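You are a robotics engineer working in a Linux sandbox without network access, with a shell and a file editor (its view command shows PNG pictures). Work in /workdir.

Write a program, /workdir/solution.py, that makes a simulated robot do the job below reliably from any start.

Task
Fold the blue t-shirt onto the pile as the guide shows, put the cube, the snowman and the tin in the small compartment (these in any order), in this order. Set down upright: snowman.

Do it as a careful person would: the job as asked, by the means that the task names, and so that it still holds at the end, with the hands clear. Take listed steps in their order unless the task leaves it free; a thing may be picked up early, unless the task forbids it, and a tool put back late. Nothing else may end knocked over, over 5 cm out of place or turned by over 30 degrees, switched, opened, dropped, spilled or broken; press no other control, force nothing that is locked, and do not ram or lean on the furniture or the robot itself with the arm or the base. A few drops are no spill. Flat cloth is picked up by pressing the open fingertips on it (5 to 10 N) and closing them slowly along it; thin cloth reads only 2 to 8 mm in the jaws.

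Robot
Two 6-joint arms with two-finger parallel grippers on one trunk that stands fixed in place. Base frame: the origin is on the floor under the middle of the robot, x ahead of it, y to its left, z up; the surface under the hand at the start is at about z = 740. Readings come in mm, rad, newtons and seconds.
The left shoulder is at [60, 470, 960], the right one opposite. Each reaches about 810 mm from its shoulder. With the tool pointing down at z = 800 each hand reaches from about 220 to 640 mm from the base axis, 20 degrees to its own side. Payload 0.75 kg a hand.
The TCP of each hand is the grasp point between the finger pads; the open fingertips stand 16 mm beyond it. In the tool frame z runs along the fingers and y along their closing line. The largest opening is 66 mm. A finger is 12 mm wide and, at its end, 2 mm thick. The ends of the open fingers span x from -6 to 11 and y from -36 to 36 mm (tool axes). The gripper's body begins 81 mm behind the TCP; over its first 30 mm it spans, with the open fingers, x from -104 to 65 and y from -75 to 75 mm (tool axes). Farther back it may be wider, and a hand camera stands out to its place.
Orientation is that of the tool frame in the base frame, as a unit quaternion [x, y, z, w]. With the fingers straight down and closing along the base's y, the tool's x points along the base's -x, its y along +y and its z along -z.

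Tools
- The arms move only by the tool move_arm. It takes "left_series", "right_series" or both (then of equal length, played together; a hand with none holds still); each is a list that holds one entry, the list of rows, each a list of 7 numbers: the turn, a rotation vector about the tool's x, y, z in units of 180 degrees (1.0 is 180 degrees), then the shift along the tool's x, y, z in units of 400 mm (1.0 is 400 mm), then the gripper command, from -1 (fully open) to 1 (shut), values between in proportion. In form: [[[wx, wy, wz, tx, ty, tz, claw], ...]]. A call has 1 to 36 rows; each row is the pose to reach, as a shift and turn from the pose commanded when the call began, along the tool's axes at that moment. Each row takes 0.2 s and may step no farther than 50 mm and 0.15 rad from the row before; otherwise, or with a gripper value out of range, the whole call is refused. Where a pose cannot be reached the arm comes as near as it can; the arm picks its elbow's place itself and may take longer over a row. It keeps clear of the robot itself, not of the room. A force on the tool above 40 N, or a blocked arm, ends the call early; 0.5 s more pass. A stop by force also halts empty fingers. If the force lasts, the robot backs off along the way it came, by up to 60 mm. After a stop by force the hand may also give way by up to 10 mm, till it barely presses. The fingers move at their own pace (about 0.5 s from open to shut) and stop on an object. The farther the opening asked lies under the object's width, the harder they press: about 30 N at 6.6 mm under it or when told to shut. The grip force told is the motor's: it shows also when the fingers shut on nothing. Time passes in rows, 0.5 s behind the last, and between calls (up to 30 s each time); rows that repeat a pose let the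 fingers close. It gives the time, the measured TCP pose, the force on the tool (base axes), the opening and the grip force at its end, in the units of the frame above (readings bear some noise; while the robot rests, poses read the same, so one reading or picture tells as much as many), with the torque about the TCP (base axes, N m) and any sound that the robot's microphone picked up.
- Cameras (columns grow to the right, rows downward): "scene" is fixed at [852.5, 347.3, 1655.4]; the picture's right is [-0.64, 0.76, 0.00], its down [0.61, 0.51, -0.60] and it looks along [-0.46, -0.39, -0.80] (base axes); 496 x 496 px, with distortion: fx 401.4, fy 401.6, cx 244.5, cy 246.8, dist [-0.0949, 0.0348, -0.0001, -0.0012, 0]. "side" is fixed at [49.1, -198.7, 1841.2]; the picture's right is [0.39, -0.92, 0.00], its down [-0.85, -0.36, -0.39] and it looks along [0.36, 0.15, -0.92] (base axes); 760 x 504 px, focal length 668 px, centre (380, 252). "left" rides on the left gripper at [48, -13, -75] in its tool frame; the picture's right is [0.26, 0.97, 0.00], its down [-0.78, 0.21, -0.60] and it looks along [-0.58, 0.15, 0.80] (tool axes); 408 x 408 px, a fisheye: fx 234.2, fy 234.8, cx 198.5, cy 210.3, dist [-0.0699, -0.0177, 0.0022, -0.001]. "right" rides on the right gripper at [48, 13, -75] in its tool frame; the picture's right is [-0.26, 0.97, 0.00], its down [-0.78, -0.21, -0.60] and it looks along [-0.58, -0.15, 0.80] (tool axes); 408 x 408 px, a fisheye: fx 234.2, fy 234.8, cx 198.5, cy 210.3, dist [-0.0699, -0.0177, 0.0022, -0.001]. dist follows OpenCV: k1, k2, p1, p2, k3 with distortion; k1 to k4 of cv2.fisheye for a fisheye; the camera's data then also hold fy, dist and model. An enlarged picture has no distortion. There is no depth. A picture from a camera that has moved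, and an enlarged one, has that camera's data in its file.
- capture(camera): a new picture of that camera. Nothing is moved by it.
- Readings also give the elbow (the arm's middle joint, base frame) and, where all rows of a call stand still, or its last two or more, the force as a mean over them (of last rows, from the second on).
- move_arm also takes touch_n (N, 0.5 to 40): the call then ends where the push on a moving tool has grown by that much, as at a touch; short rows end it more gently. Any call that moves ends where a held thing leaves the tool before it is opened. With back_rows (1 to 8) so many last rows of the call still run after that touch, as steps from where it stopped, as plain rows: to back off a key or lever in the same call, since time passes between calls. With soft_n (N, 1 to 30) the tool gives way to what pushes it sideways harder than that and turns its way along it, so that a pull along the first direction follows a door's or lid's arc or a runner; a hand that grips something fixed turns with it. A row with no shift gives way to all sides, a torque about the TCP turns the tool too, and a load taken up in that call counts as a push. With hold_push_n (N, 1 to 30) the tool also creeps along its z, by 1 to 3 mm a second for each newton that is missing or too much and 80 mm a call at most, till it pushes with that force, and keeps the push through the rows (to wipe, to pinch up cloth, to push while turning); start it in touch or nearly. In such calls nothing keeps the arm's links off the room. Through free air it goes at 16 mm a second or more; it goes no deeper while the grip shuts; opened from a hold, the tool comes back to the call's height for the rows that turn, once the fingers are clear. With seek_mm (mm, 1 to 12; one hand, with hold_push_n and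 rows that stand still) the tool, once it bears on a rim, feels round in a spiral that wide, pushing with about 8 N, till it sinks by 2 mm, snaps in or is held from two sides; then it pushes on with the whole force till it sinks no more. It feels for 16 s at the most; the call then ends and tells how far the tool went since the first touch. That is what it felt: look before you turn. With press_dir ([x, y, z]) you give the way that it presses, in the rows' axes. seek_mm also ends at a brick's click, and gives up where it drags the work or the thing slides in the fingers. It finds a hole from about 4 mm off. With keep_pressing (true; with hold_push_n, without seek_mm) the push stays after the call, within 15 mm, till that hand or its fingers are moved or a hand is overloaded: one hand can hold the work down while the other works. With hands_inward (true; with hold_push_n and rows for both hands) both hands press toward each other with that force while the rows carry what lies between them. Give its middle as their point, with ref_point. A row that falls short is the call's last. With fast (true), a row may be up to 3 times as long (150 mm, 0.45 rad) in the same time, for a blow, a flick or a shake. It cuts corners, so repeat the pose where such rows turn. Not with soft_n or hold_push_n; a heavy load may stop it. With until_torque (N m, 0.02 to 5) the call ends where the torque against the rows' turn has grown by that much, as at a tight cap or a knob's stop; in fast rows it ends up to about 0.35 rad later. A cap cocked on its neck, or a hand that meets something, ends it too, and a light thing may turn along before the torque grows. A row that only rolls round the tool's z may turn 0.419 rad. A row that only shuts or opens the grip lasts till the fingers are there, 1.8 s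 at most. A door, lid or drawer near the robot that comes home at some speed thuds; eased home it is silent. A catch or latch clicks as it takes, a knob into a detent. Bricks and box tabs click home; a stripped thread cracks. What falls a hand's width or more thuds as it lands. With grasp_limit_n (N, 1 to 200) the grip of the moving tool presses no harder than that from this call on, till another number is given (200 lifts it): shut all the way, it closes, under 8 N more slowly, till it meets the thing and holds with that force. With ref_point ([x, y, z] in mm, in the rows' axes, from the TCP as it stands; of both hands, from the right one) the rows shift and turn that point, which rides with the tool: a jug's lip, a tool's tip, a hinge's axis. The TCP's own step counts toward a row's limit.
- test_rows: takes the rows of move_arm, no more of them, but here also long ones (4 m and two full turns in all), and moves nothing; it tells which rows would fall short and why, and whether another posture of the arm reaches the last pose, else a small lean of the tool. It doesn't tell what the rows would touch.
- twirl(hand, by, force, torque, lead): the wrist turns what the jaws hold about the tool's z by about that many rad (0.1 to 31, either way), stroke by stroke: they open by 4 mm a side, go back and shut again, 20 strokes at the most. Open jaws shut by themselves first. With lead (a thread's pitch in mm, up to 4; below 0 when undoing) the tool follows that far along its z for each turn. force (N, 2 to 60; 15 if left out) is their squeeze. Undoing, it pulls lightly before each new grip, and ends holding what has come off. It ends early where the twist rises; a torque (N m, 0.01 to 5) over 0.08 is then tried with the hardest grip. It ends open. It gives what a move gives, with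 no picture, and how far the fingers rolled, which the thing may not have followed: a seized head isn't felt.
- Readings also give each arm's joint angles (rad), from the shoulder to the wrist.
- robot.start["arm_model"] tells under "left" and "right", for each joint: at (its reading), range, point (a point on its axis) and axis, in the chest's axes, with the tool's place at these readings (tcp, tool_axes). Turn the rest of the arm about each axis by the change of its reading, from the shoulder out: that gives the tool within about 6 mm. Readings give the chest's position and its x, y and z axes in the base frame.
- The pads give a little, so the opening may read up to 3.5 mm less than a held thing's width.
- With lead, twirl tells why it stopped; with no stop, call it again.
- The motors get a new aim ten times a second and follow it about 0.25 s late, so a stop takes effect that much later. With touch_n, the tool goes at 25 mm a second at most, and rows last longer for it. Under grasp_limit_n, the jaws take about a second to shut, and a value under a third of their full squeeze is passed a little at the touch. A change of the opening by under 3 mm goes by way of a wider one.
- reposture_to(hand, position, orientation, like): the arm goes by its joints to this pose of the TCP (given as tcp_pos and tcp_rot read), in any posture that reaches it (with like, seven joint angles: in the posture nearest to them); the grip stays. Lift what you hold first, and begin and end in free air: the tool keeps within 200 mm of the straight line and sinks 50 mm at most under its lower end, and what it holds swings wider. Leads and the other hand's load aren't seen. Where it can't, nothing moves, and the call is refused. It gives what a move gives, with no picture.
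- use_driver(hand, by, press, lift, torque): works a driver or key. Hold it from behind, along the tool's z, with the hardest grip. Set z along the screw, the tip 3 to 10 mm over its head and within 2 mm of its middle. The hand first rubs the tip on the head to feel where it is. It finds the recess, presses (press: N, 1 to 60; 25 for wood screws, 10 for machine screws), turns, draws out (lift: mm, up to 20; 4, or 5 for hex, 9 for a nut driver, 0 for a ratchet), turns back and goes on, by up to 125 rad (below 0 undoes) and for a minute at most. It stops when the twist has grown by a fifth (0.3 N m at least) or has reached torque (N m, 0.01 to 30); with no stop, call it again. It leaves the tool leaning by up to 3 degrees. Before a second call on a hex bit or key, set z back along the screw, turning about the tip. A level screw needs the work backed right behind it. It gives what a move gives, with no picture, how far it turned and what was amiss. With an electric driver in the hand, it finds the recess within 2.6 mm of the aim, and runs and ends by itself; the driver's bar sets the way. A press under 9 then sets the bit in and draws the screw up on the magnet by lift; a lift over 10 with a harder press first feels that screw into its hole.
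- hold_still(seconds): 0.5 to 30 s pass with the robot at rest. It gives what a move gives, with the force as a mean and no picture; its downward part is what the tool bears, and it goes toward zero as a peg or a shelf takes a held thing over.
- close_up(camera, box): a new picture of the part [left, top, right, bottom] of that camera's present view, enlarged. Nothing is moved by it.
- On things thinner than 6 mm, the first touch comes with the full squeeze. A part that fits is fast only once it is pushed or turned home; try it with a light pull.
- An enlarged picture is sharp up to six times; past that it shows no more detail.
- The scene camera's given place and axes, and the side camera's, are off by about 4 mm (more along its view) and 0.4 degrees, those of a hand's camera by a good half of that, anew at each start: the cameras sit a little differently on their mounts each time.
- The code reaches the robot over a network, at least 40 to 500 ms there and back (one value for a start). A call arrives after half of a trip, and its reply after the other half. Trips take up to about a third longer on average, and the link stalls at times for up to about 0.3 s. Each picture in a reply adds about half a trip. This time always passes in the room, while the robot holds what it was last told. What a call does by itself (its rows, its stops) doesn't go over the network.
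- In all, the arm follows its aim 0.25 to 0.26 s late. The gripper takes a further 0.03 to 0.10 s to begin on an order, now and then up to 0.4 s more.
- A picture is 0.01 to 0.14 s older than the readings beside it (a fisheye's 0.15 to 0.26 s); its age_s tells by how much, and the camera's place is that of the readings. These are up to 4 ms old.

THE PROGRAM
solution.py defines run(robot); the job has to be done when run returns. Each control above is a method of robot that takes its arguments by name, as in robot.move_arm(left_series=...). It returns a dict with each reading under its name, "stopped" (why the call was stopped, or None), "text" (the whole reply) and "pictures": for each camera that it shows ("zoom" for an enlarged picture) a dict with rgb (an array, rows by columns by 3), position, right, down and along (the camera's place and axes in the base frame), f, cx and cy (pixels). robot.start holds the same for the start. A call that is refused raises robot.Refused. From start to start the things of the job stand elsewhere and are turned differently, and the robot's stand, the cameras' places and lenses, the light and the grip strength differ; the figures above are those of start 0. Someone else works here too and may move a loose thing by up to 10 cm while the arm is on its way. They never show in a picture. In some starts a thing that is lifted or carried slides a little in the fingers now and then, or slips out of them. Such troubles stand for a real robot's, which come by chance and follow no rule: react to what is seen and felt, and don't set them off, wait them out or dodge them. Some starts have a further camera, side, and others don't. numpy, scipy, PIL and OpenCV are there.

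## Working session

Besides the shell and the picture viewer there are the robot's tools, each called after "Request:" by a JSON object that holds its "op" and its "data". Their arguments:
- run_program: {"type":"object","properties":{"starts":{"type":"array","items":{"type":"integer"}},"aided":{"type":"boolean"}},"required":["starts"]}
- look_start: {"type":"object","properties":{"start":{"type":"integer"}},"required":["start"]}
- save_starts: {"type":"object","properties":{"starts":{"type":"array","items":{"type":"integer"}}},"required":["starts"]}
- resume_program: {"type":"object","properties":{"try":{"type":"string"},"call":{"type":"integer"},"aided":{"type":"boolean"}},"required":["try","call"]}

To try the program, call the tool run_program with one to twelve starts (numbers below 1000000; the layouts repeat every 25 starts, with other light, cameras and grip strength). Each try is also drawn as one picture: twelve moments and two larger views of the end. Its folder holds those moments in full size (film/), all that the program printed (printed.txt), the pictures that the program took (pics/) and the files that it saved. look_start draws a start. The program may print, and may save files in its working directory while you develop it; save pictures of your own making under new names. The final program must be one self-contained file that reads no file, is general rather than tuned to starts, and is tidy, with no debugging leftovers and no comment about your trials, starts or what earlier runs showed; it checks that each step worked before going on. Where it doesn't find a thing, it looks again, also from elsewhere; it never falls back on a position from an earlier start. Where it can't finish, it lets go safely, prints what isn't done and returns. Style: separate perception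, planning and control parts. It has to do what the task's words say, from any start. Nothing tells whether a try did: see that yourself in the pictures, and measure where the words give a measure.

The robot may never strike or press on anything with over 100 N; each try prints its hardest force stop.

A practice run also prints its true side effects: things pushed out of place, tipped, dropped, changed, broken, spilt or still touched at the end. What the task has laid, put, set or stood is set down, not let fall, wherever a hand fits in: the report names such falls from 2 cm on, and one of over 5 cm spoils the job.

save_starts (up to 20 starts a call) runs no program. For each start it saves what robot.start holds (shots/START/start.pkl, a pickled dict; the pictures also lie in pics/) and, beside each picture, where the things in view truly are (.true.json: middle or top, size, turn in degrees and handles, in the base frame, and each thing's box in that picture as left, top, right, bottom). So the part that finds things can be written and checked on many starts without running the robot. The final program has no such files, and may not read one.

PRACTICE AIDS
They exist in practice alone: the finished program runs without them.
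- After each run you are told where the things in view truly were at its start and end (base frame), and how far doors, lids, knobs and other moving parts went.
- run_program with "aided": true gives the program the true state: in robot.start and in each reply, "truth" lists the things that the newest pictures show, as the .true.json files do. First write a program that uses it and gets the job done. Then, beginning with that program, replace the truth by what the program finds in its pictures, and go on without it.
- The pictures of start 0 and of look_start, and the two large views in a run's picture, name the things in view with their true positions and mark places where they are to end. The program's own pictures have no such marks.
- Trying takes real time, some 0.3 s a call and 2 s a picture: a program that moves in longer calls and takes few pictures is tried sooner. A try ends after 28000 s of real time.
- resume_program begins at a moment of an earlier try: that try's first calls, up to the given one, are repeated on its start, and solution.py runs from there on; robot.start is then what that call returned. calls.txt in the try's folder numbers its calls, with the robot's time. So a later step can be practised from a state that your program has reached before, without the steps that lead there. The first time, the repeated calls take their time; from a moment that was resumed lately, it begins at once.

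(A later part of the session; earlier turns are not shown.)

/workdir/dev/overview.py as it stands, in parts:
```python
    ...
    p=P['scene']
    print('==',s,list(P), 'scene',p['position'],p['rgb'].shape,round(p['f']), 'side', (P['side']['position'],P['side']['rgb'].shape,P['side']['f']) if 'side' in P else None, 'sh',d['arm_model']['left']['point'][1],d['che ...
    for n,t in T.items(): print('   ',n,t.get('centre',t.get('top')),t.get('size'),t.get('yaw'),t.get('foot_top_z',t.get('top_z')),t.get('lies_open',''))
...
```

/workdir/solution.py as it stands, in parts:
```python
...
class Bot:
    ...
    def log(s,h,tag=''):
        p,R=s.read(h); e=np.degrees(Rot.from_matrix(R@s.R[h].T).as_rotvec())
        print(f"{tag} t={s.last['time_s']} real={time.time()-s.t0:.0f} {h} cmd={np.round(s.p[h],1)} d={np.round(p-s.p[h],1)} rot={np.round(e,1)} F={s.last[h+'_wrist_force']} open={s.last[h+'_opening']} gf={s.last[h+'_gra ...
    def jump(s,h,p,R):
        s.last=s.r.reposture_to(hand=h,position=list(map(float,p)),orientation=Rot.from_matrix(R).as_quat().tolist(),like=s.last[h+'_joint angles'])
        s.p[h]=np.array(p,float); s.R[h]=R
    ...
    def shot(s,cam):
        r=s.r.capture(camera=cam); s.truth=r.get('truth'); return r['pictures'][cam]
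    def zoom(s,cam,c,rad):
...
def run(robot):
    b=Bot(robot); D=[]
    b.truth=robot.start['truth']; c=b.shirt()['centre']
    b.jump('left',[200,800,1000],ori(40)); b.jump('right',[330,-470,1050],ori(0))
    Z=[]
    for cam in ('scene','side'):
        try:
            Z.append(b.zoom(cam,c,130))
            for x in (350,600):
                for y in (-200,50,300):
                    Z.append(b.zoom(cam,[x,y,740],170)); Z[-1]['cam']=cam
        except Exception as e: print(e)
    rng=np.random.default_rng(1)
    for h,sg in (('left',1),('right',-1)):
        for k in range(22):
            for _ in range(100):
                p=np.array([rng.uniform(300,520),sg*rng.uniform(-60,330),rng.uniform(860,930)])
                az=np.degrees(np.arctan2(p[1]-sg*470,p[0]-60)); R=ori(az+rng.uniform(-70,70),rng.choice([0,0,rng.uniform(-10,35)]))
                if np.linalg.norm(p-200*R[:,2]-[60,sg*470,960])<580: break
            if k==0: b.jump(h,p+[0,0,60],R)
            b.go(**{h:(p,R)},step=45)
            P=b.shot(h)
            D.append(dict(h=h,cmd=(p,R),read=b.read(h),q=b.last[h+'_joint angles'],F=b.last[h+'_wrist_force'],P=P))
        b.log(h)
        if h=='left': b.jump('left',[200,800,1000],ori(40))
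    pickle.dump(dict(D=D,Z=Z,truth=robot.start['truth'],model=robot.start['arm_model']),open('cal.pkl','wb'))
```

```bash
cd /workdir
mkdir -p src; cat > src/a_geometry.py <<'E'
"""Folds the blue t-shirt onto the pile, then puts the cube, the snowman and the tin in the small compartment.

Lengths are in mm and positions in the base frame. A hand's pose is that of the point between its fingertips.
"""
import cv2
import numpy as np
from scipy.optimize import least_squares
from scipy.spatial.transform import Rotation

HANDS = ("left", "right")
SIDE = {"left": 1.0, "right": -1.0}
TABLE = 740.0
TIP = 16.0
OPEN = 66.0
UP = np.array([0.0, 0.0, 1.0])


class Trouble(Exception):
    """A step that could not be done."""


# ======================================================================================================================
# Geometry
# ======================================================================================================================

def unit(v):
    v = np.asarray(v, float)
    return v / (np.linalg.norm(v, axis=-1, keepdims=True) + 1e-12)


def norm(v):
    return float(np.linalg.norm(v))


def at(xy, z):
    return np.array([xy[0], xy[1], z], float)


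def heading(v):
    return float(np.degrees(np.arctan2(v[1], v[0])))


def direction(degrees):
    return np.array([np.cos(np.radians(degrees)), np.sin(np.radians(degrees))])


def left_of(v):
    return np.array([-v[1], v[0]])


def wrap(degrees, period=360.0):
    return (degrees + period / 2) % period - period / 2


def turn(vector):
    return cv2.Rodrigues(np.asarray(vector, float))[0]


def turn_vector(matrix):
    return cv2.Rodrigues(matrix)[0][:, 0]


def tool(yaw, pitch=0.0, roll=0.0):
    """Fingers down, closing across the heading `yaw`; `pitch` leans them toward that heading, `roll` to its left."""
    yaw, pitch, roll = np.radians([yaw, pitch, roll])
    return turn([0, 0, yaw]) @ turn([0, -pitch, 0]) @ turn([roll, 0, 0]) @ np.diag([-1.0, 1.0, -1.0])


class Chain:
    """The kinematics of one arm."""

    JOINTS = [0, 1, 3, 4, 5, 6]

    def __init__(self, model, chest):
        self.zero = np.array(model["at"])[self.JOINTS]
        self.limits = np.array(model["range"])[self.JOINTS]
        self.axes = unit(np.array(model["axis"])[self.JOINTS])
        self.points = np.array(model["point"])[self.JOINTS] + chest
        u, _, v = np.linalg.svd(np.array(model["tool_axes"]).T)
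        self.rotation = u @ v
        self.tip = np.array(model["tcp"]) + chest + TIP * self.rotation[:, 2]
        self.shoulder = self.points[1]
        self.cross = np.cross(np.eye(3), self.axes[:, None, :])
        self.cross2 = self.cross @ self.cross

    def forward(self, q):
        """Tip, tool axes, joint axes and joint points for joint angles of any leading shape."""
        angle = (np.asarray(q) - self.zero)[..., None, None]
        steps = np.eye(3) + np.sin(angle) * self.cross + (1 - np.cos(angle)) * self.cross2
        rot, point, axes, points = np.eye(3), self.points[0], [], []
        for j, following in enumerate([*self.points[1:], self.tip]):
            rot = rot @ steps[..., j, :, :]
            axes.append(rot @ self.axes[j])
            points.append(point + 0 * axes[-1])
            point = point + rot @ (following - self.points[j])
        return point, rot @ self.rotation, np.stack(axes, -2), np.stack(points, -2)

    def jacobian(self, q):
        tip, rot, axes, points = self.forward(q)
        return tip, rot, np.vstack([np.cross(axes, tip - points).T, axes.T])

    def inverse(self, position, rotation, q):
        """The joint angles near q that give this pose."""
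        q = np.array(q, float)
        for _ in range(25):
            tip, rot, jacobian = self.jacobian(q)
            error = np.r_[position - tip, turn_vector(rotation @ rot.T)]
            if np.abs(error[:3]).max() < 0.05 and np.abs(error[3:]).max() < 3e-4:
                break
            step = np.linalg.lstsq(jacobian, error, rcond=1e-6)[0]
            q += step * min(1.0, 0.3 / np.abs(step).max())
        return q

    def weight_torques(self, q):
        """Roughly what the arm's own weight puts on each joint, in N m."""
        _, rot, axes, points = self.forward(q)
        shoulder, elbow, wrist = points[..., 1, :], points[..., 2, :], points[..., 4, :]
        links = [(0.8, (shoulder + elbow) / 2, 1), (0.9, 0.45 * elbow + 0.55 * wrist, 2),
                 (0.9, wrist + 85 * rot[..., 2], 4)]
        torques = 0.0
        for mass, centre, last in links:
            lever = centre[..., None, :] - points
            moment = lever[..., 0] * axes[..., 1] - lever[..., 1] * axes[..., 0]
            torques = torques + mass * 9.81e-3 * moment * (np.arange(6) <= last)
        return torques

    def stretch(self, position, rotation):
        """The distance from the shoulder to the wrist."""
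        return norm(position - norm(self.tip - self.points[4]) * rotation[:, 2] - self.shoulder)


class Picture:
    """A camera's picture with the means to go between pixels and space."""

    def __init__(self, data):
        self.rgb = np.ascontiguousarray(data["rgb"])
        self.position = np.array(data["position"], float)
        u, _, v = np.linalg.svd(np.array([data["right"], data["down"], data["along"]], float).T)
        self.axes = u @ v
        self.focal = np.array([data["f"], data.get("fy", data["f"])])
        self.centre = np.array([data["cx"], data["cy"]])
        self.model = data.get("model")
        self.dist = data.get("dist")

    def project(self, points):
        local = (np.asarray(points, np.float32) - self.position.astype(np.float32)) @ self.axes.astype(np.float32)
        x, y, z = local[..., 0], local[..., 1], local[..., 2]
        if self.model == "fisheye":
            radius = np.hypot(x, y) + 1e-6
            angle = np.arctan2(radius, z)
            k, a2 = [float(v) for v in self.dist], np.minimum(angle, 1.3) ** 2
            scale = angle * (1 + a2 * (k[0] + a2 * (k[1] + a2 * (k[2] + a2 * k[3])))) / radius
            x, y = x * scale, y * scale
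        else:
            z = np.maximum(z, 1e-3)
            x, y = x / z, y / z
            if self.model == "radial":
                k1, k2, p1, p2, k3 = [float(v) for v in self.dist]
                r2 = np.minimum(x * x + y * y, 2.0)
                k = 1 + r2 * (k1 + r2 * (k2 + r2 * k3))
                x, y = x * k + 2 * p1 * x * y + p2 * (r2 + 2 * x * x), y * k + p1 * (r2 + 2 * y * y) + 2 * p2 * x * y
        return (np.stack([x, y], -1) * self.focal + self.centre).astype(np.float32)

    def rays(self, pixels):
        pixels = np.asarray(pixels, float).reshape(-1, 1, 2)
        matrix = np.array([[self.focal[0], 0, self.centre[0]], [0, self.focal[1], self.centre[1]], [0, 0, 1]])
        if self.model == "fisheye":
            flat = cv2.fisheye.undistortPoints(pixels, matrix, np.array(self.dist, float))
        else:
            flat = cv2.undistortPoints(pixels, matrix, np.array(self.dist, float) if self.model else None)
        return unit(np.c_[flat[:, 0], np.ones(len(flat))]) @ self.axes.T

    def on_level(self, pixels, z):
        rays = self.rays(pixels)
        return self.position + rays * ((z - self.position[2]) / np.minimum(rays[:, 2:], -1e-3))

    def sample(self, points, image=None):
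        """The picture's values at a grid of points in space, and where those are in view."""
        pixels = self.project(points)
        height, width = self.rgb.shape[:2]
        seen = (pixels > 1).all(-1) & (pixels < (width - 2, height - 2)).all(-1)
        if self.model == "fisheye":
            seen &= np.linalg.norm(pixels - self.centre, axis=-1) < 0.53 * width
        source = self.rgb if image is None else image
        return cv2.remap(source, np.clip(pixels, -9, 9999), None, cv2.INTER_LINEAR), seen


class Grid:
    """A top view's raster: rows run toward the robot, columns to its right."""

    def __init__(self, x_range, y_range, pitch=1.0):
        self.corner = np.array([round(x_range[1]), round(y_range[1])], float)
        self.pitch = pitch
        self.shape = (int((x_range[1] - x_range[0]) / pitch), int((y_range[1] - y_range[0]) / pitch))

    @classmethod
    def around(cls, centre, radius, pitch=1.0):
        return cls((centre[0] - radius, centre[0] + radius), (centre[1] - radius, centre[1] + radius), pitch)

    def points(self, z):
        rows, columns = np.indices(self.shape, np.float32) * self.pitch
        return np.stack([self.corner[0] - rows, self.corner[1] - columns, np.full(self.shape, z)], -1)

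    def xy(self, pixels):
        return self.corner - np.asarray(pixels, float)[..., ::-1] * self.pitch

    def pixels(self, xy):
        return ((self.corner - np.asarray(xy, float)[..., :2]) / self.pitch)[..., ::-1]

    def where(self, mask):
        return self.corner - np.argwhere(mask) * self.pitch

    def fill(self, polygon):
        mask = np.zeros(self.shape, np.uint8)
        cv2.fillPoly(mask, [np.round(self.pixels(polygon) * 8).astype(np.int32)], 1, shift=3)
        return mask > 0

    def value(self, image, xy):
        pixels = np.round(self.pixels(xy)).astype(int)
        return image[np.clip(pixels[..., 1], 0, self.shape[0] - 1), np.clip(pixels[..., 0], 0, self.shape[1] - 1)]

    def view(self, pictures, z):
        """The level z as these pictures show it, and where they do."""
        points = self.points(z)
        image, seen = np.zeros(self.shape + (3,), np.uint8), np.zeros(self.shape, bool)
        for picture in pictures:
            part, inside = picture.sample(points)
            image[inside] = part[inside]
            seen |= inside
        return image, seen


E
cat > src/b_calib.py <<'E'
# ======================================================================================================================
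# Perception: the table's grain, and where the hands truly are
# ======================================================================================================================

def grow(mask, radius):
    """The mask grown by a radius in pixels, or shrunk by a negative one."""
    size = 2 * int(round(abs(radius))) + 1
    disc = cv2.getStructuringElement(cv2.MORPH_ELLIPSE, (size, size))
    return (cv2.dilate if radius > 0 else cv2.erode)(mask.astype(np.uint8), disc) > 0


def tints(image, blur=1.0):
    """Per pixel: the logarithms of red over green, of green over blue and of green."""
    logs = np.log(cv2.GaussianBlur(image.astype(np.float32), (0, 0), blur) + 3)
    return np.stack([logs[..., 0] - logs[..., 1], logs[..., 1] - logs[..., 2], logs[..., 1]], -1)


def wood_tint(tint, seen):
    warm = seen & (tint[..., 0] > 0.03) & (tint[..., 1] > 0.08) & (tint[..., 2] > 3.9)
    return np.median(tint[warm][::7], axis=0) if warm.sum() > 100 else np.array([0.15, 0.28, 5.0])


def wood_mask(image, seen):
    tint = tints(image, 1.5)
    off = tint - wood_tint(tint, seen)
    return seen & (np.abs(off[..., 0]) < 0.07) & (np.abs(off[..., 1]) < 0.11) & (off[..., 2] > -0.55)


def grain(image, seen):
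    """The fine pattern of the bare wood in a top view, and where the wood is bare."""
    bare = grow(wood_mask(image, seen), -3)
    weight = bare.astype(np.float32)
    grey = np.log(image.astype(np.float32).sum(-1) + 15) * weight
    fine, coarse = [cv2.GaussianBlur(grey, (0, 0), s) / (cv2.GaussianBlur(weight, (0, 0), s) + 1e-6) for s in (1, 4.5)]
    return np.clip(fine - coarse, -0.03, 0.03) * weight, bare


class TableMap:
    """The table's grain as the scene camera shows it. A hand's picture of it tells where that hand is."""

    def __init__(self):
        self.grid = Grid((150, 850), (-650, 750))
        self.pattern = np.zeros(self.grid.shape, np.float32)
        self.known = np.zeros(self.grid.shape, bool)

    def add(self, pictures):
        pattern, bare = grain(*self.grid.view(pictures, TABLE))
        fresh = bare & ~self.known
        self.pattern[fresh] = pattern[fresh]
        self.known |= bare

    def matches(self, picture, search, half):
        """Table points where the picture puts a patch of grain, and where the map has that patch."""
        low = np.maximum(picture.position[:2].round() - 260, self.grid.xy(self.grid.shape[::-1]))
        high = np.minimum(picture.position[:2].round() + 260, self.grid.corner)
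        grid = Grid((low[0], high[0]), (low[1], high[1]))
        left, top = self.grid.pixels(grid.corner).astype(int)
        window = np.s_[top:top + grid.shape[0], left:left + grid.shape[1]]
        reference, known = self.pattern[window], self.known[window]
        image, seen = grid.view([picture], TABLE)
        offset = grid.points(TABLE) - picture.position
        pattern, bare = grain(image, seen & (np.hypot(offset[..., 0], offset[..., 1]) < -1.25 * offset[..., 2]))
        pairs, reach = [], half + search
        for i in range(reach, grid.shape[0] - reach, 14):
            for j in range(reach, grid.shape[1] - reach, 14):
                patch = np.s_[i - half:i + half, j - half:j + half]
                if not bare[i, j] or bare[patch].mean() < 0.9 or known[patch].mean() < 0.8:
                    continue
                score = cv2.matchTemplate(reference[i - reach:i + reach, j - reach:j + reach], pattern[patch],
                                          cv2.TM_CCOEFF_NORMED)
                a, b = np.unravel_index(score.argmax(), score.shape)
                if score[a, b] > 0.35 and 0 < a < 2 * search and 0 < b < 2 * search:
                    fine = [0.5 * (s[0] - s[2]) / (s[0] - 2 * s[1] + s[2] - 1e-9)
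                            for s in (score[a, b - 1:b + 2], score[a - 1:a + 2, b])]
                    pairs.append([(j, i), (j + b - search + fine[0], i + a - search + fine[1])])
        pairs = grid.xy(np.array(pairs).reshape(-1, 2, 2))
        return pairs[:, 0], pairs[:, 1]

    def locate(self, picture, searches):
        """Corrects the picture's pose. Gives rays in the camera's axes with the table points they show, or None."""
        for search in searches:
            shown, true = self.matches(picture, search, 22 if search > 6 else 18)
            if len(shown) < 15:
                return None
            _, agree = cv2.findHomography(shown, true, cv2.RANSAC, 3.0 if search > 6 else 2.0)
            if agree is None or agree.sum() < 12:
                return None
            agree = agree[:, 0] > 0
            rays = unit(np.c_[shown[agree], np.full(agree.sum(), TABLE)] - picture.position) @ picture.axes
            true = true[agree]

            def misfit(x):
                miss = table_miss(picture.position + x[:3], turn(x[3:]) @ picture.axes, rays, true)
                return np.r_[miss.ravel(), x[:3] / 30, x[3:] / 0.15]

            x = least_squares(misfit, np.zeros(6), loss="soft_l1", f_scale=0.5, x_scale=[1] * 3 + [0.005] * 3).x
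            picture.position, picture.axes = picture.position + x[:3], turn(x[3:]) @ picture.axes
        return (rays, true) if agree.sum() >= 30 and agree.mean() > 0.75 else None


def table_miss(position, axes, rays, points):
    """By how much a camera's rays miss their table points."""
    rays = rays @ np.swapaxes(axes, -1, -2)
    position = position[..., None, :]
    return (position + rays * (TABLE - position[..., 2:]) / rays[..., 2:])[..., :2] - points


class Calibration:
    """From an arm's joint readings to its true pose: joint offsets, sag, and the mounts of the arm and its camera."""

    SPREAD = np.array([0.04, 0.015, 0.015, 0.08, 0.04, 0.06, 0.002, 0.004, 0.01,
                       8, 8, 5, 0.007, 0.007, 0.007, 2.5, 2.5, 2.5, 0.004, 0.004, 0.004])
    PIVOT = np.array([400.0, 0.0, TABLE])
    SAMPLES = 40

    def __init__(self, chain, q, picture):
        self.chain = chain
        tip, rot = chain.forward(q)[:2]
        self.camera_place, self.camera_axes = (picture.position - tip) @ rot, rot.T @ picture.axes
        self.x = np.zeros(len(self.SPREAD))
        self.sightings = []

    def offsets(self, q, x):
        return x[:6] + self.chain.weight_torques(q) * np.array([0, x[6], x[7], 0, x[8], 0])

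    def pose(self, q, x=None):
        x = self.x if x is None else x
        tip, rot = self.chain.forward(q + self.offsets(q, x))[:2]
        mount = turn(x[12:15])
        return self.PIVOT + x[9:12] + (tip - self.PIVOT) @ mount.T, mount @ rot

    def camera(self, q, x=None):
        x = self.x if x is None else x
        tip, rot = self.pose(q, x)
        return tip + rot @ (self.camera_place + x[15:18]), rot @ turn(x[18:21]) @ self.camera_axes

    def readings(self, position, rotation, near):
        """The joint readings, close to `near`, at which the hand truly has this pose."""
        mount = turn(self.x[12:15])
        position = self.PIVOT + (position - self.PIVOT - self.x[9:12]) @ mount
        true = self.chain.inverse(position, mount.T @ rotation, near + self.x[:6])
        return true - self.offsets(true - self.x[:6], self.x)

    def learn(self, q, rays, points):
        pick = np.linspace(0, len(rays) - 1, self.SAMPLES).astype(int)
        self.sightings.append((q, rays[pick], points[pick]))
        qs, rays, points = [np.array(column) for column in zip(*self.sightings)]

        def misfit(y):
            miss = table_miss(*self.camera(qs, y * self.SPREAD), rays, points)
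            return np.r_[0.4 * miss.ravel(), y]

        fit = least_squares(misfit, self.x / self.SPREAD, loss="soft_l1", max_nfev=12)
        self.x = fit.x * self.SPREAD


E
cat > src/f_control.py <<'E'
# ======================================================================================================================
# Control
# ======================================================================================================================

class Step:
    """A waypoint of one hand. What is left out stays as it is; `press` is the force to bear on what lies below."""

    def __init__(self, position=None, rotation=None, opening=None, press=0.0, speed=230.0, seconds=0.0):
        self.position = None if position is None else np.array(position, float)
        self.rotation, self.opening, self.press, self.speed, self.seconds = rotation, opening, press, speed, seconds


class Arm:
    """Turns true poses of one hand into commands, making up for the sag and the friction of its soft joints."""

    FRICTION = np.radians([0.17, 0.74, 0.58, 0.08, 0.15, 0.46])
    COMPLIANCE = np.array([2.5, 2.0, 4.5, 40.0, 25.0, 40.0]) * 1e-3
    DROOP = np.radians([0.0, 0.2, -0.4, 0.0, 0.0, 0.0])
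    REVERSAL = np.radians(0.15)

    def __init__(self, name, start):
        self.name = name
        self.chain = Chain(start["arm_model"][name], np.array(start["chest position"]))
        self.read(start)
        self.calibration = Calibration(self.chain, self.q, Picture(start["pictures"][name]))
        self.opening = self.gap
        self.restart()

    def read(self, reply):
        self.q = np.array(reply[self.name + "_joint angles"])[Chain.JOINTS]
        self.gap = reply[self.name + "_opening"]
        self.force = np.array(reply[self.name + "_wrist_force"])

    def sag(self, q):
        return self.DROOP + self.COMPLIANCE * self.chain.weight_torques(q)

    def restart(self):
        """Takes the present readings for the aim, when the last command is not known."""
        self.aim_q, self.sliding, self.trim, self.press = self.q.copy(), np.zeros(6), np.zeros(6), 0.0
        self.position, self.rotation = self.pose()
        self.command = self.chain.forward(self.q - self.sag(self.q))[:2]

    def pose(self):
        return self.calibration.pose(self.q)

    def aim(self, position, rotation, press):
        """The command that takes the hand on to this pose."""
        q = self.calibration.readings(position, rotation, self.aim_q)
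        self.sliding = np.clip(self.sliding + (q - self.aim_q) / self.REVERSAL, -1, 1)
        self.aim_q, self.position, self.rotation, self.press = q, position, rotation, press
        lead = self.FRICTION * self.sliding - self.sag(q) + self.trim
        if press:
            lead -= self.COMPLIANCE * self.chain.jacobian(q)[2][2] * press / 1000
        return self.chain.forward(q + lead)[:2]

    def row(self, command, opening):
        (tip, rot), (new_tip, new_rot) = self.command, command
        shift = (new_tip - TIP * new_rot[:, 2] - tip + TIP * rot[:, 2]) @ rot
        claw = np.clip(1 - 2 * opening / OPEN, -1, 1)
        return [float(v) for v in (*turn_vector(rot.T @ new_rot) / np.pi, *shift / 400, claw)]


class Rig:
    """Both arms and the cameras."""

    ROW_SECONDS, ROW_SHIFT, ROW_TURN, CALL_ROWS = 0.2, 49.0, 0.147, 36

    def __init__(self, robot):
        self.robot = robot
        self.arms = {hand: Arm(hand, robot.start) for hand in HANDS}
        self.scene = Picture(robot.start["pictures"]["scene"])
        self.table = TableMap()

    def note(self, reply):
        for arm in self.arms.values():
            arm.read(reply)
        return reply

    def wait(self, seconds=0.5):
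        self.note(self.robot.hold_still(seconds=seconds))

    def swing(self, hand, position, rotation):
        """Goes by the joints to a pose in free air. After it the arm's command is known exactly."""
        arm = self.arms[hand]
        q = arm.calibration.readings(np.array(position, float), rotation, posture_guess(arm.chain, position, rotation))
        tip, rot = arm.chain.forward(q - arm.sag(q))[:2]
        self.note(self.robot.reposture_to(hand=hand, position=(tip - TIP * rot[:, 2]).tolist(),
                                          orientation=Rotation.from_matrix(rot).as_quat().tolist(),
                                          like=np.insert(q, 2, 0.0).tolist()))
        arm.restart()
        arm.command = tip, rot

    def move(self, ease=True, **steps):
        """Plays one Step or a list of them for each hand named; the hands pass their n-th steps together."""
        steps = {hand: way if isinstance(way, list) else [way] for hand, way in steps.items()}
        count = max(map(len, steps.values()))
        rows = []
        for k in range(count):
            now = {hand: way[k] if k < len(way) else Step(press=way[-1].press) for hand, way in steps.items()}
            rows += self.interpolate(now, ease and k == count - 1)
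        rows = self.within_limits(rows)
        for first in range(0, len(rows), self.CALL_ROWS):
            self.play(rows[first:first + self.CALL_ROWS])

    def interpolate(self, steps, ease):
        spans, count = {}, 1.0
        for hand, step in steps.items():
            arm = self.arms[hand]
            shift = np.zeros(3) if step.position is None else step.position - arm.position
            twist = np.zeros(3) if step.rotation is None else turn_vector(arm.rotation.T @ step.rotation)
            opening = arm.opening if step.opening is None else step.opening
            spans[hand] = arm.position, shift, arm.rotation, twist, arm.opening, opening, arm.press, step.press
            count = max(count, norm(shift) / step.speed / self.ROW_SECONDS, norm(twist) / 0.135,
                        step.seconds / self.ROW_SECONDS)
        count = int(np.ceil(count - 0.05))
        shares = list(np.arange(1, count + 1) / count)
        if ease and max(norm(span[1]) + 200 * norm(span[3]) for span in spans.values()) > 12 * count:
            shares.insert(-1, 1 - 0.25 / count)
        rows = []
        for u in shares:
            rows.append({})
            for hand, (position, shift, rotation, twist, open_from, open_to, press_from, press_to) in spans.items():
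                arm = self.arms[hand]
                arm.opening = open_from + u * (open_to - open_from)
                press = press_from + u * (press_to - press_from)
                rows[-1][hand] = arm.aim(position + u * shift, rotation @ turn(u * twist), press), arm.opening
        return rows

    def within_limits(self, rows):
        """Splits the rows that step farther than the robot allows."""
        last, result = {hand: self.arms[hand].command for hand in rows[0]}, []
        for row in rows:
            moves, parts = {}, 1
            for hand, ((tip, rot), _) in row.items():
                moves[hand] = tip - last[hand][0], turn_vector(last[hand][1].T @ rot)
                shift = moves[hand][0] - TIP * (rot[:, 2] - last[hand][1][:, 2])
                parts = max(parts, norm(shift) / self.ROW_SHIFT, norm(moves[hand][1]) / self.ROW_TURN)
            parts = int(np.ceil(parts))
            for u in np.arange(1, parts + 1) / parts:
                result.append({hand: ((last[hand][0] + u * shift, last[hand][1] @ turn(u * twist)), row[hand][1])
                               for hand, (shift, twist) in moves.items()})
            last = {hand: row[hand][0] for hand in row}
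        return result

    def play(self, rows):
        series = {hand + "_series": [[self.arms[hand].row(*row[hand]) for row in rows]] for hand in rows[0]}
        reply = self.note(self.robot.move_arm(**series))
        for hand in rows[0]:
            self.arms[hand].command = rows[-1][hand][0]
        if reply["stopped"] or "short by" in reply["text"]:
            self.wait()
            for hand in rows[0]:
                self.arms[hand].restart()
            raise Halted(reply["stopped"] or [line for line in reply["text"].splitlines() if "short by" in line][0])

    def trim(self, *hands):
        """At rest in free air: lets the next commands make up for what the hand is still off its aim."""
        for hand in hands:
            arm = self.arms[hand]
            arm.trim = arm.trim + arm.aim_q - arm.q

    def hand_picture(self, hand, box=None):
        """A picture from a hand at rest, with the camera's true pose."""
        reply = self.robot.close_up(camera=hand, box=box) if box else self.robot.capture(camera=hand)
        picture = Picture(reply["pictures"]["zoom" if box else hand])
        picture.position, picture.axes = self.arms[hand].calibration.camera(self.arms[hand].q)
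        return picture

    def scene_pictures(self, points, tile):
        """Enlarged scene pictures, each of at most `tile` pixels of the whole view, that cover these points."""
        size = np.array(self.scene.rgb.shape[1::-1])
        pixels = np.clip(self.scene.project(points), 0, size - 1)
        low, high = pixels.min(0), pixels.max(0)
        counts = np.maximum(np.ceil((high - low) / tile), 1).astype(int)
        span = max(((high - low) / counts).max(), 40)
        pictures = []
        for cell in np.ndindex(*counts):
            centre = low + (np.array(cell) + 0.5) * (high - low) / counts
            if (np.abs(pixels - centre) <= span / 2 + 1).all(1).any():
                box = np.r_[np.maximum(centre - 0.53 * span, 0), np.minimum(centre + 0.53 * span + 1, size)]
                reply = self.robot.close_up(camera="scene", box=[int(v) for v in box])
                pictures.append(Picture(reply["pictures"]["zoom"]))
        return pictures


class Halted(Trouble):
    """A move that ended early."""


E
cat > src/e_plan0.py <<'E'
# ======================================================================================================================
# Planning: postures
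# ======================================================================================================================

MAX_STRETCH = 585.0


def bearing(chain, position):
    """The heading from an arm's shoulder to a point."""
    return heading(np.asarray(position)[:2] - chain.shoulder[:2])


def posture_guess(chain, position, rotation):
    """Joint angles with the elbow up, near those for this pose."""
    toward, sense = bearing(chain, position), chain.axes[0, 2]
    yaw = heading(-left_of(rotation[:2, 1]))
    return np.array([sense * np.radians(toward), 0.3, 1.6, 0.0, 1.1, -sense * np.radians(wrap(yaw - toward))])


def hidden_share(chain, q, eye, points):
    """The share of the points that an arm in this posture hides from the eye."""
    tip, rot, _, joints = chain.forward(q)
    body = tip - 125 * rot[:, 2]
    parts = [(joints[0] - 60 * UP, joints[1], 70), (joints[1], joints[2], 55), (joints[2], joints[4], 55),
             (joints[4], body, 70), (body, body - 50 * rot[:, 0], 90), (body, tip, 45)]
    rays = unit(points - eye)
    hidden = np.zeros(len(points), bool)
    for a, b, radius in parts:
        offsets = np.linspace(a, b, 8) - eye
        hidden |= ((offsets ** 2).sum(1) - (rays @ offsets.T) ** 2 < radius ** 2).any(1)
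    return hidden.mean()


def rest_pose(chain, hand, eye, points):
    """A pose beside the work from which the arm hides the least of these points."""
    bearings = (0, 30, 60, 90, 115) if hand == "left" else (0, 20, 40)
    options = []
    for toward in bearings:
        for radius, z in ((250, 940), (430, 920)):
            position = at(chain.shoulder[:2] + radius * direction(toward), z)
            q = chain.inverse(position, tool(toward), posture_guess(chain, position, tool(toward)))
            options.append((hidden_share(chain, q, eye, points) + abs(toward) * 2e-4, position, tool(toward)))
    return min(options, key=lambda option: option[0])[1:]


E
cat > dev/dbg.py <<'E'
# ---- development helpers
import pickle, time, sys, os, traceback
T0=time.time()
class Spy:
    def __init__(s,robot):
        s.r=robot; s.start=robot.start; s.Refused=robot.Refused; s.truth=robot.start.get('truth'); s.n=0; s.t=robot.start.get('time_s',0); s.last=robot.start; s.things={}
        for t in s.truth or []: s.things[t['name']]=t
    def __getattr__(s,name):
        f=getattr(s.r,name)
        def call(**k):
            s.n+=1; r=f(**k); s.t=r.get('time_s',s.t)
            if 'time_s' in r: s.last=r
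            for t in r.get('truth') or []: s.things[t['name']]=t
            return r
        return call
def r1(v): return np.round(np.asarray(v,float),1).tolist()
def r0(v): return np.round(np.asarray(v,float)).astype(int).tolist()
def log(rig,tag,*hands):
    s=f"[{rig.robot.n} t={rig.robot.t} real={time.time()-T0:.0f}] {tag}"
    for h in hands:
        a=rig.arms[h]; p,R=a.pose(); s+=f" | {h[0]} aim={r0(a.position)} d={r1(p-a.position)} rot={r1(np.degrees(turn_vector(R@a.rotation.T)))} F={r0(a.force)} gap={a.gap}"
    print(s,flush=True)
def keep(name,obj): pickle.dump(obj,open(name+'.pkl','wb'))
def save(name,im): cv2.imwrite(name+'.jpg',np.ascontiguousarray(im[...,::-1]) if im.ndim==3 else im,[1,92])
E
cat > build.sh <<'E'
#!/bin/bash
cd /workdir
if [ -n "$1" ]; then cat src/*.py dev/dbg.py "$@" > solution.py; else cat src/*.py > solution.py; fi
python3 -m py_compile solution.py && wc -l solution.py
E
chmod +x build.sh
cat > dev/e3.py <<'E'
def run(robot):
    robot=Spy(robot); rig=Rig(robot); D=[]
    area=Grid((250,700),(-550,450),40).points(TABLE).reshape(-1,3)
    rest={h:rest_pose(rig.arms[h].chain,h,rig.scene.position,area) for h in HANDS}
    for h in HANDS: rig.swing(h,*rest[h])
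    pics=rig.scene_pictures(Grid((180,820),(-600,620),20).points(TABLE).reshape(-1,3),115)
    t=time.process_time(); rig.table.add(pics); log(rig,f'map {len(pics)} {time.process_time()-t:.1f} rest {r0(rest["left"][0])} {r0(rest["right"][0])}')
    save('map',rig.table.grid.view(pics,TABLE)[0]); keep('map',dict(pics=[p.__dict__ for p in pics],things=robot.things))
    rng=np.random.default_rng(1)
    for h in HANDS:
        arm=rig.arms[h]; sg=SIDE[h]
        for k in range(12):
            for _ in range(100):
                p=np.array([rng.uniform(300,520),sg*rng.uniform(-40,250),rng.uniform(850,910)])
                R=tool(bearing(arm.chain,p)+rng.uniform(-70,70),rng.choice([0,rng.uniform(-10,35)]))
                if arm.chain.stretch(p,R)<575: break
            if k==0: rig.swing(h,p+[0,0,60],R)
            rig.move(**{h:Step(p,R)}); q0=arm.q; rig.wait()
            P=rig.hand_picture(h); tip,rot=arm.pose(); p0,A0=P.position,P.axes
            t=time.process_time(); s=rig.table.locate(P,(35,12,4) if len(arm.calibration.sightings)<2 else (10,4))
            d=P.position+P.axes@A0.T@(tip-p0)-tip
            if s: arm.calibration.learn(arm.q,*s)
            D.append(dict(h=h,q=arm.q,q0=q0,aim=arm.aim_q,sl=arm.sliding,tau=arm.chain.weight_torques(arm.q),s=s,d=d,track=tip-p))
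            log(rig,f'{k} n={len(s[0]) if s else 0} cal={r1(d)} {r1(np.degrees(turn_vector(P.axes@A0.T)))} cpu={time.process_time()-t:.1f} settle={r1(tip-arm.calibration.pose(q0)[0])} track={r1(tip-p)}')
            arm.position,arm.rotation=arm.calibration.pose(arm.aim_q)
        print(h,r1(np.degrees(arm.calibration.x[:6])),r1(arm.calibration.x[6:9]*1000),r1(arm.calibration.x[9:12]),r1(arm.calibration.x[15:18]))
        rig.swing(h,*rest[h])
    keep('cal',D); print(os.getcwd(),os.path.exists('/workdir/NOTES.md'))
E
./build.sh dev/e3.py
```

```text
674 solution.py
```

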